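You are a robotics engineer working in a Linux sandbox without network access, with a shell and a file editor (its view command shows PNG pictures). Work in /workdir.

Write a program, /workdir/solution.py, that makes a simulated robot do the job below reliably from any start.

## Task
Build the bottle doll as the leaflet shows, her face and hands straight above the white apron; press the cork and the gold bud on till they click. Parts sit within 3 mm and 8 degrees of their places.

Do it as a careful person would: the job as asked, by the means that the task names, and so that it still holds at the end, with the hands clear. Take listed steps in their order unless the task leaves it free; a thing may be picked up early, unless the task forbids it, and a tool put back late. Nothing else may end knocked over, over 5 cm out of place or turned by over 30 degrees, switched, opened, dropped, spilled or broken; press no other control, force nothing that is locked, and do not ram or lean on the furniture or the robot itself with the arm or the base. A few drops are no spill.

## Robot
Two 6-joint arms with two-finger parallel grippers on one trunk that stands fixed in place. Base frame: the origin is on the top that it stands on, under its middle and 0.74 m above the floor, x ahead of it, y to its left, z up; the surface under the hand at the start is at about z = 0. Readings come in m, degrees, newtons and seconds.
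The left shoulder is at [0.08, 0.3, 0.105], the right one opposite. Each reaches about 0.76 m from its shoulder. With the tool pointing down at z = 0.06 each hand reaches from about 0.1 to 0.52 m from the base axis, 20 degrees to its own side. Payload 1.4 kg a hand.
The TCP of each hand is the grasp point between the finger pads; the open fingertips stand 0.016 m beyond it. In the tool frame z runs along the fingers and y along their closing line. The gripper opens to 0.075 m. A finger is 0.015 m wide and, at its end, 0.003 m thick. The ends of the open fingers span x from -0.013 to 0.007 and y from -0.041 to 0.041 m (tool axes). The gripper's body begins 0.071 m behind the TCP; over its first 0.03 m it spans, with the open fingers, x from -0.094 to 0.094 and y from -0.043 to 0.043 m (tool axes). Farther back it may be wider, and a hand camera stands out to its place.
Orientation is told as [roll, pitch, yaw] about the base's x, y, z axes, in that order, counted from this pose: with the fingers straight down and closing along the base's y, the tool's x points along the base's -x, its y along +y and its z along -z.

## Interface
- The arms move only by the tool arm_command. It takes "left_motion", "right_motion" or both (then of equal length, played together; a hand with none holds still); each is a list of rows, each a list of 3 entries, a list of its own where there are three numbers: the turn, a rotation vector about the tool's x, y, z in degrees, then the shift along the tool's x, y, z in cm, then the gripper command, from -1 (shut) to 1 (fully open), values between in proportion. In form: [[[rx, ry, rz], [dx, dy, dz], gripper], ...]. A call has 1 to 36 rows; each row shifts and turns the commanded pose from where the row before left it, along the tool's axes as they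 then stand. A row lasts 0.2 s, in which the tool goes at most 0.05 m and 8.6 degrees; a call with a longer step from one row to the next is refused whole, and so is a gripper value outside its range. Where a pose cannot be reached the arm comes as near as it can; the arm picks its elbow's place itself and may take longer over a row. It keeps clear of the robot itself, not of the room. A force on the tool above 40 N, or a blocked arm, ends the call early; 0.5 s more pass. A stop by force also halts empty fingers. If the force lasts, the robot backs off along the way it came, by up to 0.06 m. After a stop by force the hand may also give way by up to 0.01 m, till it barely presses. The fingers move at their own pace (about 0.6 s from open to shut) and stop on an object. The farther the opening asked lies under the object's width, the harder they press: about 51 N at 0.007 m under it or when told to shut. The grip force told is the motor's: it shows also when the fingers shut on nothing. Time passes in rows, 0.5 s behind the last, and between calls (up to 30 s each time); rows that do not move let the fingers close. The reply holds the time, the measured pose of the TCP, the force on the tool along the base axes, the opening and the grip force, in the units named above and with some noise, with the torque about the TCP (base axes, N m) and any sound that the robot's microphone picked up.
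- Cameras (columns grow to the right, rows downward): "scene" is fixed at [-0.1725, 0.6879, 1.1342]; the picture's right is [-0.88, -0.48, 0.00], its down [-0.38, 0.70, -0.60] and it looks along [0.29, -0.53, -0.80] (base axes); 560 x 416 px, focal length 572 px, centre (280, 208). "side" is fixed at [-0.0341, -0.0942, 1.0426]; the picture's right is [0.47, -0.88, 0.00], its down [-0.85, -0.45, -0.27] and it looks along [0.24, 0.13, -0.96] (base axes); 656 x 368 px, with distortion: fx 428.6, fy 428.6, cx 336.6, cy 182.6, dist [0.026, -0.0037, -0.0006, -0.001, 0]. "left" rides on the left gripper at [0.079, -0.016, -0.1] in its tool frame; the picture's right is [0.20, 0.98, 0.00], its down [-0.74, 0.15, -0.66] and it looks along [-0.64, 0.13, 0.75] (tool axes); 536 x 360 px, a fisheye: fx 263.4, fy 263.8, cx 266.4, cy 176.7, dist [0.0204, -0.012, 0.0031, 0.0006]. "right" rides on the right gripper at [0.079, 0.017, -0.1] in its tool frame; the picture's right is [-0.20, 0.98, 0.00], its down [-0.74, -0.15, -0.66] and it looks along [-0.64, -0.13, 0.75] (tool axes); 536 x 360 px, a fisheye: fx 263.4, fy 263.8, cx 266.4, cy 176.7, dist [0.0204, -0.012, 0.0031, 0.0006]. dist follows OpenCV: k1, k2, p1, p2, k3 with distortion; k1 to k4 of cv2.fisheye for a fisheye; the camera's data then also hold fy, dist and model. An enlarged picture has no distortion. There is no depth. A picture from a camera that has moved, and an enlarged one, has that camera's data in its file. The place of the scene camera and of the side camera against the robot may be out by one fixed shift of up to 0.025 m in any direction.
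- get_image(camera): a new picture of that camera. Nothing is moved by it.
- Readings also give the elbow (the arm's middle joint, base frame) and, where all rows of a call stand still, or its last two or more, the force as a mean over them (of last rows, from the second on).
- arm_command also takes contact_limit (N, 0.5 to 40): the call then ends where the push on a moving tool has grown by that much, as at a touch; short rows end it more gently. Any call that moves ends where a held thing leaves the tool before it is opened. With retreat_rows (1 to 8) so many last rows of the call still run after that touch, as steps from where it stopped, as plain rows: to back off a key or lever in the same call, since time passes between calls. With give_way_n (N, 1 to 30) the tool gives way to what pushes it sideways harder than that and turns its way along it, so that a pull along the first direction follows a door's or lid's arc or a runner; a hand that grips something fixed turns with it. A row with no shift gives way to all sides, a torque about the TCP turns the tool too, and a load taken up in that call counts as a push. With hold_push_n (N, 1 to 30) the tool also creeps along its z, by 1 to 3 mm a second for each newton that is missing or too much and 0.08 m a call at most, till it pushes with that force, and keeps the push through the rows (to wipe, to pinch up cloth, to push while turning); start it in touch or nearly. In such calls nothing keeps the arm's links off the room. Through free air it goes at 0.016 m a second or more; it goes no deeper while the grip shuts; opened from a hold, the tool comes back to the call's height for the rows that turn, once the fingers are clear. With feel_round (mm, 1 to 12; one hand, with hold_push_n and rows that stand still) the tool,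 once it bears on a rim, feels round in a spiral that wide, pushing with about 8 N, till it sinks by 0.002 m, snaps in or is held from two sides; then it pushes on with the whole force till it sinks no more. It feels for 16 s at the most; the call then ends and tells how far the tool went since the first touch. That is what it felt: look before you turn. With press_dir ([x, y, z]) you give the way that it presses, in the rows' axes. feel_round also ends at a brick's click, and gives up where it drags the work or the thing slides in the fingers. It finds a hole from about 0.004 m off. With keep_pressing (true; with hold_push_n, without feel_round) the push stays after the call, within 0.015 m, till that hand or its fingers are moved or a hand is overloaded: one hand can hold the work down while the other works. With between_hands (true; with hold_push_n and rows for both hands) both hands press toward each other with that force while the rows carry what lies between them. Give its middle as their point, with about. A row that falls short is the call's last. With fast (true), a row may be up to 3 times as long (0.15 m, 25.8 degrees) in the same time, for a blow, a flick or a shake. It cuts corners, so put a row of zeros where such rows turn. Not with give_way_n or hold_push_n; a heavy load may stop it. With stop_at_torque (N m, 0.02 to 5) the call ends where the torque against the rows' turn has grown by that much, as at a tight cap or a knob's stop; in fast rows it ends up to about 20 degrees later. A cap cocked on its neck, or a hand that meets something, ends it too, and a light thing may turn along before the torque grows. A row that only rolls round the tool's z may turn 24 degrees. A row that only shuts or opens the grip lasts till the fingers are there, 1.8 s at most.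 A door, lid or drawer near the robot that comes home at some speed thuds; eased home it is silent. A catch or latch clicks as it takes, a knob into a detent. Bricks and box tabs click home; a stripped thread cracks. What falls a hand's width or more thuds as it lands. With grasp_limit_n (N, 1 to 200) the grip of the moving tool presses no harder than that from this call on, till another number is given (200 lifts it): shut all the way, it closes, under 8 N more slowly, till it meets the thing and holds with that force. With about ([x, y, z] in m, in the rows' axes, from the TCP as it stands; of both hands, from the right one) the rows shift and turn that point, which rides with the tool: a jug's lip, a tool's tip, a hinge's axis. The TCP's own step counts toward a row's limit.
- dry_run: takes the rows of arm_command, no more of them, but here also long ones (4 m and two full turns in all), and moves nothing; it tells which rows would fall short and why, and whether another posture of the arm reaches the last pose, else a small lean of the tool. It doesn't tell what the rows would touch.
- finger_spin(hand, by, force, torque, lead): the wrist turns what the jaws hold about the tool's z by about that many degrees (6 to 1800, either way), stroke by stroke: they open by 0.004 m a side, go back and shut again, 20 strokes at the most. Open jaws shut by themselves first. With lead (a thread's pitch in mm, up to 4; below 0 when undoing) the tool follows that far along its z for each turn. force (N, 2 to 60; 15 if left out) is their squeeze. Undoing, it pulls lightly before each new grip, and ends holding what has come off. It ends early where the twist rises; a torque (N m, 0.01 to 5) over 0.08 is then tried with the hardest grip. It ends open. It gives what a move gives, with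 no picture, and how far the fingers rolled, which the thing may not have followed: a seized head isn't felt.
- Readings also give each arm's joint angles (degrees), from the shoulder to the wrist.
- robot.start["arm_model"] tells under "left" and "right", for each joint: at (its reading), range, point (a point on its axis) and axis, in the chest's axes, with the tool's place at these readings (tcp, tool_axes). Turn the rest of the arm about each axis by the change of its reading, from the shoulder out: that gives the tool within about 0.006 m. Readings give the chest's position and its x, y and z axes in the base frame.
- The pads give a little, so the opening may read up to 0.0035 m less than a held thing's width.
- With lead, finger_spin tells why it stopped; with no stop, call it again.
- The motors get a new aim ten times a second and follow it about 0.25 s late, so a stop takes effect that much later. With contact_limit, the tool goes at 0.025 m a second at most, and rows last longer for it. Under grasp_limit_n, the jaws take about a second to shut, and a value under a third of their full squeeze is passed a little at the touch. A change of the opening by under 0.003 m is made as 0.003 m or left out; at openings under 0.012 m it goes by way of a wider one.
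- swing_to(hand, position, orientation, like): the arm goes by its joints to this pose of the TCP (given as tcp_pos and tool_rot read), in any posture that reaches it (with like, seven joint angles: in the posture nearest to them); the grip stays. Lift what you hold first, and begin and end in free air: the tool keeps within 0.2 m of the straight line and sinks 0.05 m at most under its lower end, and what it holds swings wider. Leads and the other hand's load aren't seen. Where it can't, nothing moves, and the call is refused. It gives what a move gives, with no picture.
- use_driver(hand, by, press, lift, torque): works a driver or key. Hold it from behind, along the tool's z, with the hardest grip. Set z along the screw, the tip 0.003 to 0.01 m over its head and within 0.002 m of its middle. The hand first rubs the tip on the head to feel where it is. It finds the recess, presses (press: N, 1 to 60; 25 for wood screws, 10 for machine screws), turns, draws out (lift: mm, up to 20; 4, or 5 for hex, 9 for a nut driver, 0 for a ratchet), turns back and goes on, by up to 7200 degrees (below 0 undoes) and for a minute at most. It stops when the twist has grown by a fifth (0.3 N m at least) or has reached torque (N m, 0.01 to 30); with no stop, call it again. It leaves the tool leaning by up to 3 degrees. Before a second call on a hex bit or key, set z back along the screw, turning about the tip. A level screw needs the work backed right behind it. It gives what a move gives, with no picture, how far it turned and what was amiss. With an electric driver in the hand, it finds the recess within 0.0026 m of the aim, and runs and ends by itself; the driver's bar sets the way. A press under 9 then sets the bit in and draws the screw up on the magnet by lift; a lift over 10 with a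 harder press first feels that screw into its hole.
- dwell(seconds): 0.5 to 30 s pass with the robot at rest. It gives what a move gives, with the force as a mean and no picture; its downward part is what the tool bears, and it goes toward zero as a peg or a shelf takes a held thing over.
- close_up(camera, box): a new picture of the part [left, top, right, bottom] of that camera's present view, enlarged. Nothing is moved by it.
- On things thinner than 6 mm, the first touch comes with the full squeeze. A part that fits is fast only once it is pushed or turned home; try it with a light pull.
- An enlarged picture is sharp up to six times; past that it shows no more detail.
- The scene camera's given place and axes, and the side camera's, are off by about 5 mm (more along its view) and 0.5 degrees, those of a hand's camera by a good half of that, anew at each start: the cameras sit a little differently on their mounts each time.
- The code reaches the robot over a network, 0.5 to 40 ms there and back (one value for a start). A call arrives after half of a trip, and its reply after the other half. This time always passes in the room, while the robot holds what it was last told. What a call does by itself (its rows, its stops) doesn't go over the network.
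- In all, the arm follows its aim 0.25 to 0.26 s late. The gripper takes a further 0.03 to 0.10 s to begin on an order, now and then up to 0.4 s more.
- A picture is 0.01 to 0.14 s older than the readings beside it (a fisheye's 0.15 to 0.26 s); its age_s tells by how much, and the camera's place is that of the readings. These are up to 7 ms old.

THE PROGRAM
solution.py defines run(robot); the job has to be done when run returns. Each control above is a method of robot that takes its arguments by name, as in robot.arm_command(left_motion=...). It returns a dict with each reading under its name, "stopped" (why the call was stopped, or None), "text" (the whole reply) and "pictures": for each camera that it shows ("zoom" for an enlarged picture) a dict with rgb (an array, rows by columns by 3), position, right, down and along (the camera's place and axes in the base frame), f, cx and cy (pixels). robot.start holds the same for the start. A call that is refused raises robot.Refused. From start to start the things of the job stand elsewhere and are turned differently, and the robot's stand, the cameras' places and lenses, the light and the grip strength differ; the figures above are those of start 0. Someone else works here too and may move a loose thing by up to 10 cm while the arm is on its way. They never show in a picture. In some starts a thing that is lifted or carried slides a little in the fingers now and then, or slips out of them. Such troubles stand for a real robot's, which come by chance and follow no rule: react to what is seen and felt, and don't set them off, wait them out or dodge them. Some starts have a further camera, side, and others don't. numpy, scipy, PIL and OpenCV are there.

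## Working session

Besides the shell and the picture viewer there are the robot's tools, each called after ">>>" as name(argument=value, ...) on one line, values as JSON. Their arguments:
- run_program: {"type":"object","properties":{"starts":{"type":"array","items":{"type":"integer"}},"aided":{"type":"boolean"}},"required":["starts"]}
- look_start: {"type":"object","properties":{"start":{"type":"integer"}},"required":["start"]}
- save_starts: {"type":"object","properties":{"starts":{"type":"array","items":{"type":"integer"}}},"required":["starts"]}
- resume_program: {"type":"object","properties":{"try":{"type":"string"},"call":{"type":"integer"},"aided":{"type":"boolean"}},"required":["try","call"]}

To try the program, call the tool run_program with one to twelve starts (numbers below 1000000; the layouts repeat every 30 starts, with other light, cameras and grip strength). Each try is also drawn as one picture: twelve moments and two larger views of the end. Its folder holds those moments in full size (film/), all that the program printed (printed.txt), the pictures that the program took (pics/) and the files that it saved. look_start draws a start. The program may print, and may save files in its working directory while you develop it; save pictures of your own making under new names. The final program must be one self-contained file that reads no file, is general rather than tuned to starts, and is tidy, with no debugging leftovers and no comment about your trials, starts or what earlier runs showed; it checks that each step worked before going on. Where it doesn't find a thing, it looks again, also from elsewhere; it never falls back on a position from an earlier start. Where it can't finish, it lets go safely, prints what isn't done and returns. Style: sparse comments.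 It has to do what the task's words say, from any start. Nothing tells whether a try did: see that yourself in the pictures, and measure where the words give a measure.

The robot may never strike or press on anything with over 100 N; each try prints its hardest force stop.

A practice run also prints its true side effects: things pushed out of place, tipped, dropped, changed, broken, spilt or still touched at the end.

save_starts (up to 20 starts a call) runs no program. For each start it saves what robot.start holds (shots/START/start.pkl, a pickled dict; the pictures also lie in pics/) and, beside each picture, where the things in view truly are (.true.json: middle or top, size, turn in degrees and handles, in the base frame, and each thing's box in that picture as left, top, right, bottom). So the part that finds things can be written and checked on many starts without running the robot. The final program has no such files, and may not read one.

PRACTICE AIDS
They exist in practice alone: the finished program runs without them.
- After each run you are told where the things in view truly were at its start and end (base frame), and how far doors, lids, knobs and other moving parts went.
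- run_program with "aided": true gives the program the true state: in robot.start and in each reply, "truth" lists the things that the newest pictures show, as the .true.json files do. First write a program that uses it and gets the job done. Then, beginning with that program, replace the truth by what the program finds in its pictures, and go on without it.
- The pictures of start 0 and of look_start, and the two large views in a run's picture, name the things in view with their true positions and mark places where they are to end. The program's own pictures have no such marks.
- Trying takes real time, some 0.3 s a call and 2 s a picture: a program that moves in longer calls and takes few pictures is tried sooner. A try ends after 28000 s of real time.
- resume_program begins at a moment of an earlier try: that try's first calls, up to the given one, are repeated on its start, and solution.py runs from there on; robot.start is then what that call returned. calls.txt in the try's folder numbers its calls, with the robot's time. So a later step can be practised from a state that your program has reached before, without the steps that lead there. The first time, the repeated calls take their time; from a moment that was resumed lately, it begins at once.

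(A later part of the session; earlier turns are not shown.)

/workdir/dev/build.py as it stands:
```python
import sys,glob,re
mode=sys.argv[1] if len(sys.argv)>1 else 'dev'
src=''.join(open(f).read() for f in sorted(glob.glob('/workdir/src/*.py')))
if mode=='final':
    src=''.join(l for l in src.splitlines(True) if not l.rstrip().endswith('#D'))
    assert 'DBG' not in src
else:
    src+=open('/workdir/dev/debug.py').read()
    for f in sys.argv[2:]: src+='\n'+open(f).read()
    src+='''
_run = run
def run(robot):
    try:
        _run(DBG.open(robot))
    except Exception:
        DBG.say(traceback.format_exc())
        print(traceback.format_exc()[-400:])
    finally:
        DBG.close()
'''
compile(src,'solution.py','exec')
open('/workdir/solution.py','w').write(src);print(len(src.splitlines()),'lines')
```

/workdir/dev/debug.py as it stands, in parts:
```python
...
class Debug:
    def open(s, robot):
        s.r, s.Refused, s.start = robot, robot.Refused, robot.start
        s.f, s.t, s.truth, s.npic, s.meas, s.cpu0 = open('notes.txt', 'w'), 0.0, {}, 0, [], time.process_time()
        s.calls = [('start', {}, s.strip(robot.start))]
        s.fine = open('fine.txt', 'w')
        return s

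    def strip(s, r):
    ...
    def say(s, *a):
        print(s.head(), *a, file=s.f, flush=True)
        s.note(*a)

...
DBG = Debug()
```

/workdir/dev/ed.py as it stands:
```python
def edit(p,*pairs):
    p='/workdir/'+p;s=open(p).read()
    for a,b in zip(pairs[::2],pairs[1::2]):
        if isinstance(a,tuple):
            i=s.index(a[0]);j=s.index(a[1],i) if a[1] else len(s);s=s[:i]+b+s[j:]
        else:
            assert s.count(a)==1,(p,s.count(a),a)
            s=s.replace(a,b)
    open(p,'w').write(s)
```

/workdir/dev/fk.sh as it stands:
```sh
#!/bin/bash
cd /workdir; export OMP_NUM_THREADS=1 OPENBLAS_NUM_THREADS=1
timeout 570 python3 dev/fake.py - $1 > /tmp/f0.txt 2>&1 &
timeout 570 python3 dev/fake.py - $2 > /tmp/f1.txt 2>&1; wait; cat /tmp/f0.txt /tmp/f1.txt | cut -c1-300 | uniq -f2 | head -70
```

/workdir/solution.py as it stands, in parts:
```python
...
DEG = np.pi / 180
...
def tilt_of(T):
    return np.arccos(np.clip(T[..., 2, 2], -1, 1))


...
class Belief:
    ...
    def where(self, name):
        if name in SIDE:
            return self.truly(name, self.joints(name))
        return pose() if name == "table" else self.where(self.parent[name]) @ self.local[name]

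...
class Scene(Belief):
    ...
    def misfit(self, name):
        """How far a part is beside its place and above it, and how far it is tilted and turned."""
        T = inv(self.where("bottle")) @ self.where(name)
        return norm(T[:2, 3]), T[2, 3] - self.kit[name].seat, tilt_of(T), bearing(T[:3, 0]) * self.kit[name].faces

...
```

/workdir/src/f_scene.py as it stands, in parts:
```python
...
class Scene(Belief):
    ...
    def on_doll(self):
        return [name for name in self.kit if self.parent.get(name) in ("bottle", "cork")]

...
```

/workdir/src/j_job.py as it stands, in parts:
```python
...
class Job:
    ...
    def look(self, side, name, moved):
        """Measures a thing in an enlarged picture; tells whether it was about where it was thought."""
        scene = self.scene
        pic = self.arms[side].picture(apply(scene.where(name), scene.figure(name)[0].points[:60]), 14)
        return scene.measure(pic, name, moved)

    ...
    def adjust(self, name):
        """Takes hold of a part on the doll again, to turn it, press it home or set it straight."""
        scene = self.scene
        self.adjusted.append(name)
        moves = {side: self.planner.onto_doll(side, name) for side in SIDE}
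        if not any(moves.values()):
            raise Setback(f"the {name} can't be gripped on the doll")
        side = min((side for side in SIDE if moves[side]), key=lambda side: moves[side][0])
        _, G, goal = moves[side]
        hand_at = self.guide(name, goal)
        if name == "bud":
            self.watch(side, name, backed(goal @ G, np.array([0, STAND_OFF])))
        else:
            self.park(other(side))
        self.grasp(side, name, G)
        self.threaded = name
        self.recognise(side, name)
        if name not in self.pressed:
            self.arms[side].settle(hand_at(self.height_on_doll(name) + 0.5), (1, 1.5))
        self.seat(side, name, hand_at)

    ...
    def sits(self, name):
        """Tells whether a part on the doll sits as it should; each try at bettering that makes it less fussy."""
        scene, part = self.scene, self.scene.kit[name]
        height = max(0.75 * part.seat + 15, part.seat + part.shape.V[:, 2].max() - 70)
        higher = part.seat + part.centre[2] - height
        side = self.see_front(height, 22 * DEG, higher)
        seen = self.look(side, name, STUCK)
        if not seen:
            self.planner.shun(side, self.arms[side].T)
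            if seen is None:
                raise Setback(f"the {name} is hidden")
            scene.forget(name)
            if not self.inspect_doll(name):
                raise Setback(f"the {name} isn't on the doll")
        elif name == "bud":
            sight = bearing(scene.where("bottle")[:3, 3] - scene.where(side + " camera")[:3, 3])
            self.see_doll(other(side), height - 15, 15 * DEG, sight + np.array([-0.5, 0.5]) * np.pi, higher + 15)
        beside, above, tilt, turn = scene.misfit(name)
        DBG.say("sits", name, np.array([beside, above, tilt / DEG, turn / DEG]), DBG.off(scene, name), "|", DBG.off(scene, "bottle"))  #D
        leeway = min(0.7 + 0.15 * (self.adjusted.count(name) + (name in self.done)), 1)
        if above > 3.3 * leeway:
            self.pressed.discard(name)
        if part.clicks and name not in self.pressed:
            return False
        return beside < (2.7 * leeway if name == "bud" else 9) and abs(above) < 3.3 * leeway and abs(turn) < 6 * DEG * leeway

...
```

View /workdir/runs/023_start188/film.png

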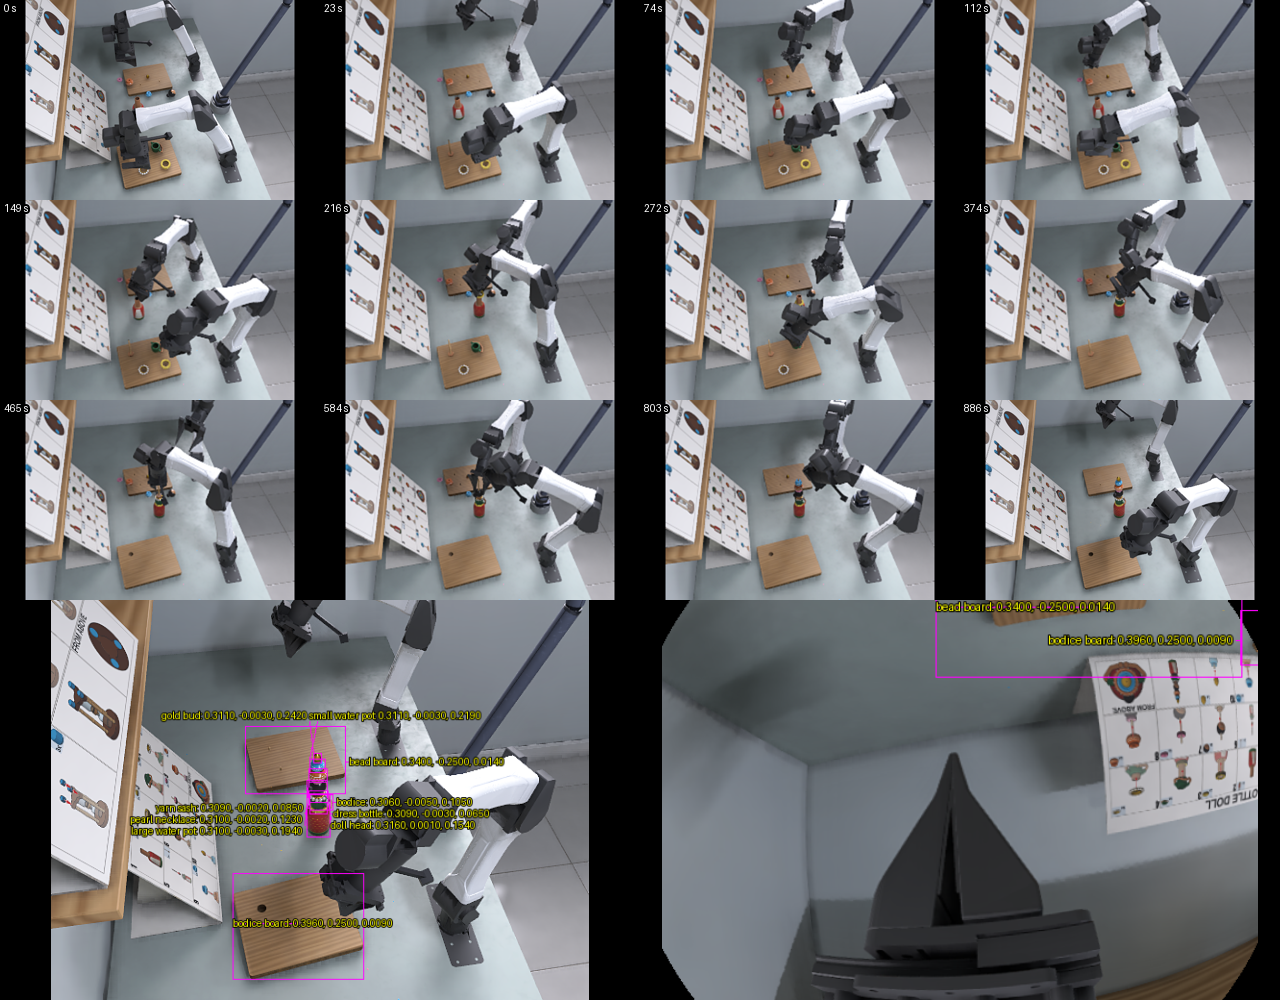

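```bash
cd /workdir && for s in 211 238; do echo == $s; grep -n -B5 -A9 "left the tool" runs/023_start$s/notes.txt | cut -c1-230; done
```

```text
== 211
47-[282 446s c121] DONE cork
48-[282 446s c122] plan head right None
49-[288 463s c126] grasp head right open 61 off[ 1.  -0.8  2.2] tilt 38.5/39 dyaw -14.9 miss [-0.8  0.4  0.2] lag [-2.1  1.7 -1.2] lean 24
50-[289 464s c126] gap 37.4
51-[292 468s c127] held head [ 0.4  0.1  0.3  0.4 -0.5  0.3] off[ 1.8 -0.9  2.1] tilt 38.1/39 dyaw -15.1
52:[293 471s c127]   reply: stopped in row 9 (right hand): the held thing left the tool; the commanded pose is now the measured one [('stopped in row 9 (right hand)', 'the held thing left the tool; the commanded pose is now the me
53:[293 471s c127] SETBACK the right arm stopped: stopped in row 9 (right hand): the held thing left the tool; the commanded pose is now the measured one
54-[316 514s c141] found head off[-0.7 -2.7  1.8] tilt 68.5/65 dyaw 31.1
55-[316 514s c142] plan head right None
56-[325 551s c159] grasp head right open 61 off[-0.5 -1.3  2. ] tilt 66.0/65 dyaw 30.2 miss [-0.2 -0.5  0.4] lag [1.2 3.  2.6] lean 10
57-[326 552s c159] gap 36.8
58-[329 556s c160] held head [ 1.4 -0.5 -0.6 -2.9 -1.1  2.5] off[-0.4 -1.2  1.7] tilt 65.5/66 dyaw 33.1
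59-[340 574s c164] set down head off[ 0.4 -1.1  4.4] tilt 14.1/0 dyaw -0.2
60-[340 574s c165] plan head right None
61-[346 594s c171] SETBACK the head isn't as it was
62-[346 594s c172] plan head right None
== 238
8-[50 125s c63] found small pot off[-0.7 -0.2  0. ] tilt 0.0/0
9-[52 134s c67] found bud off[-0.7 -0.3  0. ] tilt 0.0/0
10-[59 151s c70] grasp bottle right open 47 off[ 2.3 -0.   0. ] tilt 0.1/0 dyaw 0.2 miss [-0.1 -0.7  0.4] lag [-0.2  1.4 -0.4] lean 23
11-[60 152s c70] gap 24.5
12-[64 157s c71] held bottle [-0.1  0.1 -1.7 -0.1 -0.5 -0.1] off[3.1 0.2 1.2] tilt 0.5/0 dyaw 0.3
13:[65 160s c72]   reply: stopped in row 8 (right hand): the held thing left the tool; the commanded pose is now the measured one [('stopped in row 8 (right hand)', 'the held thing left the tool; the commanded pose is now the meas
14:[65 160s c72] SETBACK the right arm stopped: stopped in row 8 (right hand): the held thing left the tool; the commanded pose is now the measured one
15-[84 195s c82] found bottle off[ 4.8  1.5 -0. ] tilt 0.1/0 dyaw 0.9
16-[95 218s c86] grasp bottle left open 47 off[ 2.5  2.1 -0. ] tilt 0.2/0 dyaw -0.1 miss [ 0.3 -0.9  0.4] lag [ 0.2 -0.9  2.1] lean 30
17-[96 219s c86] gap 24.5
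18-[100 223s c87] held bottle [ 0.4  0.3 -0.5  0.1 -0.8  0.4] off[1.6 1.  1.2] tilt 0.9/0 dyaw -1.5
19-[112 240s c89] set down bottle off[ 2.7  3.2 -0. ] tilt 0.1/0 dyaw -1.1
20-[112 240s c89] DONE bottle
21-[112 240s c89] plan sash left 1.06
22-[119 253s c91] grasp sash left open 63 off[1.4 2.9 0.1] tilt 0.1/0 miss [ 0.3  0.4 -0.4] lag [ 0.7 -0.9 -1.7] lean 22
23-[120 255s c91] gap 40.8
```

```bash
cd /workdir && cat > /tmp/lint.py <<'EOF'
import ast,re,collections
s=open('/workdir/solution.py').read();t=ast.parse(s)
loads=collections.Counter();stores=set();defs=set()
for n in ast.walk(t):
    if isinstance(n,ast.Name) and isinstance(n.ctx,ast.Load): loads[n.id]+=1
    if isinstance(n,ast.Attribute):
        if isinstance(n.ctx,ast.Load): loads[n.attr]+=1
        else: stores.add(n.attr)
    if isinstance(n,(ast.FunctionDef,ast.ClassDef)): defs.add(n.name)
    if isinstance(n,ast.Name) and isinstance(n.ctx,ast.Store): stores.add(n.id)
    if isinstance(n,ast.alias): defs.add((n.asname or n.name).split('.')[0])
print('unused defs',[d for d in defs if not loads[d]]);print('unused stores',[d for d in stores if not loads[d]])
for f in ast.walk(t):
    if isinstance(f,ast.FunctionDef):
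        used={n.id for n in ast.walk(f) if isinstance(n,ast.Name) and isinstance(n.ctx,ast.Load)}
        st={n.id for n in ast.walk(f) if isinstance(n,ast.Name) and isinstance(n.ctx,ast.Store)}|{a.arg for a in f.args.args}
        u=st-used-{'_','self'}
        if u: print(f.name,u)
print('longest',max(map(len,s.splitlines())),sum(len(l)>140 for l in s.splitlines()))
for i,l in enumerate(s.splitlines(),1):
    if '#' in l or re.search(r'print\(|open\(|truth|pickle|trial|layout',l): print(i,l.strip()[:170])
EOF
python3 /tmp/lint.py; grep -n "\.reply" solution.py | cut -c1-150
```

```text
unused defs ['run']
unused stores ['_']
adjust {'scene'}
sits {'tilt'}
longest 143 1
8 # Lengths are in mm and angles in radians, except where the robot is spoken to.
111 # ---------------------------------------------------------------- arm kinematics
188 # ---------------------------------------------------------------- cameras
232 # ---------------------------------------------------------------- shapes
234 # Log brightness, red-green and yellow-blue, then their spread: in brightness, in saturation, in hue.
527 # ---------------------------------------------------------------- the kit
656 # Sections through a finger: z, its edges in x, its inner and outer face in y.
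676 # ---------------------------------------------------------------- fitting shapes to pictures
824 # ---------------------------------------------------------------- what is where
826 # An arm's errors: joint zeros, shift and tilt of its foot, sag per N m, and a rest that wanders with posture.
1244 # ---------------------------------------------------------------- moving
1446 # ---------------------------------------------------------------- planning
1741 # ---------------------------------------------------------------- finding things
2022 # ---------------------------------------------------------------- the job
2024 # Poses of the left hand that together overlook its half of the table: x, y, heading, lean, bank.
2029 FLEX = 0.36  # mm that a pressing hand reads too low for each newton
2040 # Getting about
2081 # Looking
2232 # Handling
2543 # Steps
2655 print("The doll is built.")
2657 print(f"Stopped: {reason}. Not done: " + ", ".join(name for name in job.scene.kit if name not in job.done))
2659 print(f"The hands aren't clear: {job.trouble}.")
898:        self.reply = reply
1442:        pic.gain, pic.reply = self.gain, self.scene.reply
1848:        now = self.scene.reply
1850:            self.scene.note(pic.reply)
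```

```bash
cd /workdir && cat > /tmp/e2.py <<'EOF'
exec(open('/workdir/dev/ed.py').read())
edit('src/j_job.py',
'''        scene = self.scene
        self.adjusted.append(name)
''','''        self.adjusted.append(name)
''',
'''        beside, above, tilt, turn = scene.misfit(name)
        DBG.say("sits", name, np.array([beside, above, tilt / DEG, turn / DEG]),''','''        beside, above, _, turn = scene.misfit(name)
        DBG.say("sits", name, np.array([beside, above, _ / DEG, turn / DEG]),''')
EOF
python3 /tmp/e2.py; grep -n "def adjust" -A24 src/j_job.py | grep -n "scene"; python3 dev/build.py final; python3 /tmp/lint.py | head -5; awk 'length>140{print NR": "$0}' solution.py; cat src/i_find.py
```

```text
23:489-        scene = self.scene
24:490-        point = apply(scene.where("bottle"), [height * EZ])[0]
25:491-        T = self.planner.view(side, point, 260, rise, azimuth, ["bottle", *scene.on_doll()], higher=higher)
2658 lines
unused defs ['run']
unused stores ['_']
longest 143 1
8 # Lengths are in mm and angles in radians, except where the robot is spoken to.
111 # ---------------------------------------------------------------- arm kinematics
1215:             impossible = name in self.on_doll() and (self.misfit(name)[1] + change[2, 3] < -2 or tilt_of(self.where(name) @ change) > 12 * DEG)


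# ---------------------------------------------------------------- finding things

CELL = 4.0
GROUND = np.stack(np.meshgrid(spaced(92, 640, CELL), spaced(-600, 600, CELL), [0.0], indexing="ij"), -1)[:, :, 0]
TABLE_RGB = np.array([131.0, 135.5, 132.0])
CORK_HOLE = np.array([65.0, -45.0, BOARD_TOP])


def mean_under(image, mask):
    return cv2.filter2D(image.astype(np.float32), -1, (mask / mask.sum()).astype(np.float32), borderType=cv2.BORDER_CONSTANT)


@lru_cache(maxsize=None)
def attitudes(part):
    """Rotations that sample all the ways a part may lie."""
    step = min(20 * DEG, 9 / part.shape.radius)
    tilts = [0, 20, 40, 60, 78, 94, 113, 135, 157, 180][:6 if part.flips else None] if part.shape.radius < 50 else [0, 93]
    axes = [rotz(a) @ rot(t * DEG * EY) @ EZ for t in tilts
            for a in np.linspace(0, 2 * np.pi, 1 + int(2 * np.pi * np.sin(t * DEG) / step), endpoint=False)]
    return (swing(EZ, np.array(axes))[:, None] @ rotz(spaced(0, 336 * part.faces, 24) * DEG)).reshape(-1, 3, 3)


def uncovered(pic, covers):
    """A mask of the picture that is 1 where none of the covers is in the way."""
    uv = np.stack(np.meshgrid(*(np.arange(2, n, 4) for n in pic.size)), -1)
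    rays = pic.rays(uv.reshape(-1, 2))
    free = in_view(pic, 900 * rays, covers, 0) & (rays[:, 2] > 0.45)
    return cv2.erode(cv2.resize(free.reshape(uv.shape[:2]).astype(np.uint8), tuple(pic.size.tolist())), np.ones((7, 7), np.uint8))


def lookup(pic, image, X):
    """Values of an image that belongs to the picture, at the table-frame points X; 0 outside of it."""
    uv = pic.project((X - pic.pose[:3, 3]) @ pic.pose[:3, :3]).astype(np.float32)
    return cv2.remap(image.astype(np.float32), uv[..., 0], uv[..., 1], cv2.INTER_LINEAR)


@lru_cache(maxsize=2000)
def outline_from(shape, direction):
    return shape.outline(shape.middle + (170 + 2 * shape.radius) * unit(direction), 130)[:2]


class Patch:
    """An enlarged picture boiled down to how much each spot speaks for each paint, and for an edge of each slant."""

    def __init__(self, pic, shape, distance, covers):
        self.pic, self.shape = pic, shape
        self.cell = max(1.2, shape.radius / 22) * pic.f[0] / distance
        uv = np.stack(np.meshgrid(*(np.arange(0, n, self.cell) for n in pic.size)), -1)
        F = features(sample(pic, uv, 0.35 * self.cell))
        free = in_view(pic, (distance - 0.3 * shape.radius) * pic.rays(uv.reshape(-1, 2)), covers, 0).reshape(F.shape[:2])
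        like = np.array([likeness(F, paint) ** 0.5 for paint in range(ANY + 1)])
        for plain in (norm(F[..., 1:]) < 0.2, like[colour("wood")] > 0.7):
            if (plain & free).mean() > 0.2:
                like = like * (1 - 0.6 * np.exp(-0.5 * norm((F - np.median(F[plain & free], 0)) / [0.3, 0.06, 0.07]) ** 2))
        like[ANY] = like[[paint for paint in np.unique(shape.paint) if paint != ANY]].max(0)
        dx, dy = (CONTRAST * (features(sample(pic, uv + d, 0.2 * self.cell)) - features(sample(pic, uv - d, 0.2 * self.cell)))
                  for d in 0.55 * self.cell * np.eye(2))
        energy = norm(dx) ** 2 + norm(dy) ** 2 + 0.1 ** 2
        edges = [(norm(dx * np.cos(a) + dy * np.sin(a)) ** 2 / energy) ** 2 for a in np.arange(8) * np.pi / 8]
        edges = [cv2.GaussianBlur(cv2.dilate(edge.astype(np.float32), np.ones((3, 3))), (0, 0), 0.7) for edge in edges]
        edges = [edge - 0.6 * cv2.blur(edge, (11, 11)) for edge in edges]
        self.evidence = (np.concatenate([like - 0.42, edges]) * free).astype(np.float32)

    def slide(self, poses, most, edges=3.0):
        """Each pose shifted across the picture to where it covers most evidence, and how much that is."""
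        shape, skin, rim = self.shape, self.shape.skin[:260], 2 * most + 2
        padded = np.pad(self.evidence, ((0, 0), (rim, rim), (rim, rim)))
        windows = np.lib.stride_tricks.sliding_window_view(padded, (2 * most + 1,) * 2, (1, 2))
        covered, moved = [], []
        for T, eye in zip(poses, unit(inv(poses)[:, :3, 3] - shape.middle)):
            X = apply(T, shape.V[skin])
            area = -np.sum(unit(X) * (shape.N[skin] @ T[:3, :3].T), -1)
            E, m = outline_from(shape, tuple(np.round(4 * eye)))
            uv = self.pic.project(np.vstack([X[area > 0], apply(T, E)]))
            slant = np.round(bearing(m @ T[:3, :3].T) * 8 / np.pi).astype(int) % 8
            u, v = np.clip(np.round(uv / self.cell).astype(int) + rim - most, 0, np.array(windows.shape[2:0:-1]) - 1).T
            weights = np.r_[4 * area[area > 0] / len(skin), np.full(len(E), edges / len(E))].astype(np.float32)
            total = np.tensordot(weights, windows[np.r_[shape.paint[skin][area > 0], ANY + 1 + slant], v, u], 1)
            shift = (np.array(np.unravel_index(total.argmax(), total.shape))[::-1] - most) * self.cell
            centre = apply(T, [shape.middle])[0]
            covered.append(total.max())
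            moved.append(shifted(T, self.pic.rays(self.pic.project(centre) + shift) * norm(centre) - centre))
        return np.array(covered), np.array(moved)


def lookalikes(part, T, up):
    """Other attitudes about the same middle that a fit is easily mistaken for."""
    turns = [swing(EZ, up @ T[:3, :3])] + list(rot(12 * DEG * np.array([EX, -EX, EY, -EY, EZ, -EZ][:6 if part.faces else 4])))
    if "black" in part.paints:
        turns += list(rot(np.outer(spaced(24, 336, 24) * DEG, EX)))
    return T @ pose(turns, part.centre - np.array(turns) @ part.centre)


class Finder:
    """Spots things in wide pictures, and makes out how they lie in enlarged ones."""

    def __init__(self, scene):
        self.scene, self.pictures = scene, []

    def balance(self, side):
        """Channel gains that give the table its usual colour."""
        rgb = np.vstack([pic.rgb[:110, 60:-60].reshape(-1, 3)[::7] for pic in self.pictures if pic.camera == side])
        plain = rgb[norm(features(rgb)[:, 1:]) < 0.22]
        return (TABLE_RGB / np.median(plain, 0)).astype(np.float32) if len(plain) > 500 else np.ones(3, np.float32)

    def replay(self, pictures):
        """Goes through earlier pictures, with the arms taken to be where they were then."""
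        now = self.scene.reply
        for pic in pictures:
            self.scene.note(pic.reply)
            yield pic
        self.scene.note(now)

    def review(self):
        scene = self.scene
        for pic in self.replay(self.pictures):
            pic.pose, pic.F = scene.where(pic.camera + " camera"), features(cv2.GaussianBlur(pic.rgb * pic.gain, (0, 0), 0.8))
            pic.free = uncovered(pic, scene.covers(pic.camera, pic.pose, list(scene.kit) + list(BOARDS)))

    def measure_board(self, side, name):
        """Calibrates an arm on a board, beginning with the picture that shows most of it."""
        if name in self.scene.parent:
            rim = apply(self.scene.where(name), BOARD.creases[:, :3])[None]
            shown = {pic: lookup(pic, pic.free, rim).mean() for pic in self.pictures if pic.camera == side}
            for pic in self.replay(sorted((pic for pic in shown if shown[pic] > 0.3), key=shown.get, reverse=True)):
                self.scene.measure(pic, name, spread([6, 6, 0.1], [0.02, 0.02, 1]))

    def from_above(self, height):
        """For each wide picture: the ground's colour features, and a weight for how well it shows them."""
        X = GROUND + np.multiply.outer(height, EZ)
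        return [(lookup(pic, pic.F, X), (lookup(pic, pic.free, X) > 0.99) * np.clip(unit(pic.pose[:3, 3] - X)[..., 2] / 0.35 - 1, 0, 1))
                for pic in self.pictures]

    def spot_fixtures(self):
        self.review()
        self.spot_boards()
        doubt = self.scene.P.copy()
        for _ in range(2):
            self.scene.P = doubt.copy()
            for side in SIDE:
                self.measure_board(side, side + " board")
        for side in SIDE:
            self.measure_board(side, other(side) + " board")
        self.review()
        if "leaflet" not in self.scene.parent:
            self.spot_leaflet()
            self.review()

    def spot_boards(self):
        maps = self.from_above(BOARD_TOP)
        wood = sum((np.sqrt(likeness(F, colour("wood"))) - 0.35) * w for F, w in maps) / (sum(w for _, w in maps) + 0.3)
        k = spaced(-180, 180, CELL)
        offsets, yaws = np.stack(np.meshgrid(k, k, [0], indexing="ij"), -1)[:, :, 0], spaced(-45, 45, 3) * DEG
        beyond = [(np.abs(offsets @ rotz(yaw))[..., :2] - BOARD.V.max(0)[:2]).max(-1) for yaw in yaws]
        scores = np.array([mean_under(wood, b < 0) - 0.3 * mean_under(wood, (b > 0) & (b < 20)) for b in beyond])
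        for name, sign in zip(BOARDS, (1, -1)):
            yaw, i, j = np.unravel_index(np.argmax(scores * (sign * GROUND[..., 1] > 0)), scores.shape)
            DBG.note("board", name, scores[yaw, i, j])  #D
            if name not in self.scene.parent and scores[yaw, i, j] > 0.2:
                self.scene.put(name, "table", pose(rotz(yaws[yaw]), GROUND[i, j]), spread([14, 14, 0.2], [0.05, 0.05, 4]))

    def spot_leaflet(self):
        """Looks for its grid of drawings on white paper."""
        y, slant = spaced(-460, 460, 6), spaced(11, 287, 6)
        across, up = np.meshgrid(spaced(-228, 228, 6), slant, indexing="ij")
        near = np.min([np.hypot(across - a, (up - b) * 0.7) for a in (152, 54, -48, -149) for b in (216, 130, 47)], 0)
        drawn, blank, beside = near < 17, (near > 30) & (np.abs(across) < 208) & (up < 255), np.abs(across) > 214
        layers = []
        for pic in self.pictures:
            ink = np.clip(norm(pic.F[..., 1:]) / 0.25, 0, 1)
            layers.append(np.dstack([ink, np.clip((pic.F[..., 0] - 5.0) / 0.2, -1, 1) * (1 - ink)]) * pic.free[..., None])

        def best_of(xs, yaws):
            found = []
            for x, yaw in zip(*grid(xs, yaws)):
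                X = apply(pose(rotz(yaw * DEG), x * EX) @ SHEET, np.stack(grid([0], y, slant), -1)).reshape(len(y), -1, 3)
                ink, paper = np.moveaxis(sum(lookup(pic, layer, X) for pic, layer in zip(self.pictures, layers)), -1, 0)
                score = mean_under(ink, drawn) + mean_under(0.3 * paper - ink, blank) - 0.12 * mean_under(paper, beside)
                found.append((score[:, len(slant) // 2].max(), x, y[score[:, len(slant) // 2].argmax()], yaw))
            return max(found)

        _, x, _, yaw = best_of(spaced(470, 610, 14), spaced(-8, 8, 4))
        score, x, y, yaw = best_of(x + spaced(-9, 9, 3), yaw + spaced(-3, 3, 1))
        DBG.note("leaflet", score)  #D
        if score > 0.4:
            self.scene.put("leaflet", "table", pose(rotz(yaw * DEG), x * EX) @ pose(p=y * EY), spread(3, 1))

    def candidates(self, name):
        """Spots where the wide pictures show a patch of the part's colour, the likeliest first."""
        scene, part = self.scene, self.scene.kit[name]
        ground = scene.support(GROUND)
        radius = {"bottle": 28, "cork": 11}.get(name, part.width / 2) / CELL
        alike, shown = 0, 0.25
        for F, w in self.from_above(ground + (45 if name == "bottle" else min(part.centre[2], 12))):
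            like = np.max([likeness(F, colour(paint)) for paint in part.paints], 0) ** 0.5
            for plain in ((w > 0) & (ground > 0), (w > 0) & (ground == 0)):
                if plain.sum() > 200:
                    like = like * (1 - np.exp(-0.5 * norm((F - np.median(F[plain], 0)) / [0.45, 0.07, 0.08]) ** 2))
            alike, shown = alike + like * w, shown + w
        alike, k = alike / shown, np.arange(-int(radius) - 7, int(radius) + 8)
        r, quarter = np.hypot(k[:, None], k), np.arctan2(k[:, None], k) // (np.pi / 2) % 4
        around = np.max([mean_under(alike, (r > radius + 2.5) & (r < radius + 7) & (quarter == i)) for i in range(4)], 0)
        score = mean_under(alike, r < 0.85 * radius) - 0.8 * around
        for known in scene.things():
            if known in scene.kit and known != name and scene.holder(known) == "table":
                score[norm(GROUND[..., :2] - scene.centre(known)[:2]) < scene.kit[known].width / 2 + 3] = 0
        for foot, size in [(foot_of(side), 95) for side in SIDE] + [(0 * EZ, 120)]:
            score[norm(GROUND[..., :2] - foot[:2]) < size] = 0
        score[np.abs(GROUND[..., 1]) > 564] = 0
        spots = []
        while len(spots) < 4 and score.max() > 0.03:
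            at = np.unravel_index(score.argmax(), score.shape)
            spots.append(GROUND[at] + ground[at] * EZ)
            DBG.note("candidate", name, spots[-1], score[at])  #D
            score[norm(GROUND - GROUND[at]) < 30] = 0
        return spots

    def guesses(self, patch, camera, part, R, spot, resting):
        """Poses in the camera's frame, one for each attitude and each level of ground that fits the picture."""
        heights = -((patch.shape.points - part.centre) @ R[:, 2].T).min(0) * resting

        def laid(spot):
            return inv(camera) @ pose(R, spot + np.outer(heights, EZ) - R @ part.centre)

        few = shuffled(len(R))[:150]
        cover, poses = patch.slide(laid(spot)[few], 22, 1)
        ray = camera[:3, :3] @ apply(poses[cover.argmax()], [part.centre])[0]
        spots = [camera[:3, 3] + ray]
        if resting:
            rise, around = heights[few][cover.argmax()], box([-7, 7], [-7, 7], [0])
            spots = [camera[:3, 3] + ray * (level + rise - camera[2, 3]) / ray[2] - rise * EZ for level in (0, BOARD_TOP)]
            spots = [x for x in spots if (np.abs(self.scene.support(x + around) - x[2]) < 1).any()] or spots
        return [patch.slide(laid(x), 7) for x in spots]

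    def merits(self, fits, patch, camera, part, parent):
        """How well each fit explains the picture's edges and colours, and how likely the part is to lie so."""
        cover = patch.slide(np.array([fit.T for fit in fits]), 0, 0)[0]
        score, length = np.array([(fit.score, fit.length) for fit in fits]).T
        merit = 0.1 + (score - 0.1) * length / max(length[score.argmax()], 1) + 0.3 * (cover / max(cover.max(), 0.1) - 1)
        for i, fit in enumerate(fits):
            X, tilt = apply(camera @ fit.T, patch.shape.points), tilt_of(camera @ fit.T)
            merit[i] -= fit.count < 40
            if parent == "table":
                merit[i] -= 0.03 * max(abs((X[:, 2] - self.scene.support(X)).min()) - 5, 0)
                merit[i] += 0.1 * (np.abs(tilt - [0, part.lies, np.pi]).min() < 9 * DEG) + (0.02 + 0.08 * part.clicks) * (tilt < 9 * DEG)
            elif parent not in SIDE:
                merit[i] -= max(np.sin(tilt) - 0.1, 0)
        return merit

    def identify(self, pic, name, spot, parent, least):
        """Makes out how a part lies that is on the ground near the spot, or else has its centre there."""
        scene, part = self.scene, self.scene.kit[name]
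        (shape, members), camera, R = scene.figure(name), scene.where(pic.camera + " camera"), attitudes(part)
        R = R[R[:, 2, 2] > 0.999] if members[1:] else R
        covers = scene.covers(pic.camera, camera, members)
        patch, starts = Patch(pic, shape, norm(spot + 2 * BOARD_TOP * (parent == "table") * EZ - camera[:3, 3]), covers), []
        for left, guesses in self.guesses(patch, camera, part, R, spot, parent == "table"):
            for k in range(10):
                i = np.argmax(left - 1e6 * (R[:, 2, 2] < 0.999) * (k <= part.faces))
                starts.append(guesses[i])
                agree = np.einsum("nij,ij->nj", R, R[i])
                left[(agree.min(1) if part.faces else agree[:, 2]) > np.cos(26 * DEG)] = -np.inf
        root = np.diag(1 / spread(0.25 * part.shape.radius, 20)) @ adjoint(pose(p=-part.centre))
        reaches = np.array([4.5, 3, 2, 1.4, 1.1]) * max(1, part.shape.radius / 40)
        fits = []
        for _ in range(2):
            rough = [refine(shape, pic, T, reaches, covers, (T, root), 200) for T in starts]
            fits += [refine(shape, pic, fit.T, [1.5, 1.0, 1.0], covers, (fit.T, root), 900) for fit in rough]
            merit = self.merits(fits, patch, camera, part, parent)
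            starts = lookalikes(part, fits[merit.argmax()].T, camera[2, :3])
        fit = fits[merit.argmax()]
        turn, doubt = apron_turn(pic, fit.T, covers) if name == "bottle" else (0, 0)
        if doubt:
            fit = refine(shape, pic, fit.T @ pose(rotz(turn)), [2, 1, 1], covers)
        paint = paint_score(shape, pic, fit.T, covers)
        seen = merit.max() > 0.2 and fit.score > least and paint > 0.5
        if parent == "table" and {"yellow", "gold"} & set(part.paints):
            seen &= spill(shape, pic, fit.T, covers) < 0.27
        DBG.note("identify", name, [(round(m, 2), round(f.score, 2), round(tilt_of(camera @ f.T) / DEG)) for m, f in sorted(zip(merit.tolist(), fits), key=lambda x: -x[0])[:6]])  #D
        if seen:
            scene.put(name, parent, inv(scene.where(parent)) @ camera @ fit.T, spread(25, 20))
            scene.absorb(pic, name, shape, fit)
        DBG.measured(scene, pic, name, fit.T, fit, paint, False, -2, seen)  #D
        return seen
```

```bash
cd /workdir && cat > /tmp/e3.py <<'EOF'
exec(open('/workdir/dev/ed.py').read())
edit('src/f_scene.py',
'''            impossible = name in self.on_doll() and (self.misfit(name)[1] + change[2, 3] < -2 or tilt_of(self.where(name) @ change) > 12 * DEG)
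''','''            impossible = name in self.on_doll() and (self.misfit(name)[1] + change[2, 3] < -2
                                                     or tilt_of(self.where(name) @ change) > 12 * DEG)
''')
EOF
python3 /tmp/e3.py; python3 dev/build.py final; python3 /tmp/lint.py | head -3; bash dev/fk.sh 7 19; cp solution.py /tmp/solution_final_024.py; rm -rf /tmp/src_bak24; cp -r src /tmp/src_bak24; tail -14 solution.py
```

```text
2659 lines
unused defs ['run']
unused stores ['_']
longest 140 0
7 33s 563s 359 rmin 113 [310.3   0.3] t0, sd, sash 1.05, bodic 1.22, neckl 1.43, cork 1.84, lean30 dq7, head 1.27, pad 1.03, large 2.21, small 1.03, bud 3.11, lean38 dq12
19 33s 563s 361 rmin 125 [310.3   0.2] t0, sd, sash 1.05, bodic 1.21, neckl 1.43, cork 1.83, lean30 dq7, head 1.13, pad 1.08, large 0.78, small 1.43, bud 3.08, lean45 dq12
                self.done.discard(name)
                raise GiveUp(f"the {name} won't go into place")
            self.done.add(name)


def run(robot):
    job = Job(robot)
    try:
        job.build()
        print("The doll is built.")
    except GiveUp as reason:
        print(f"Stopped: {reason}. Not done: " + ", ".join(name for name in job.scene.kit if name not in job.done))
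    if not job.persist(4, job.withdraw):
        print(f"The hands aren't clear: {job.trouble}.")
```

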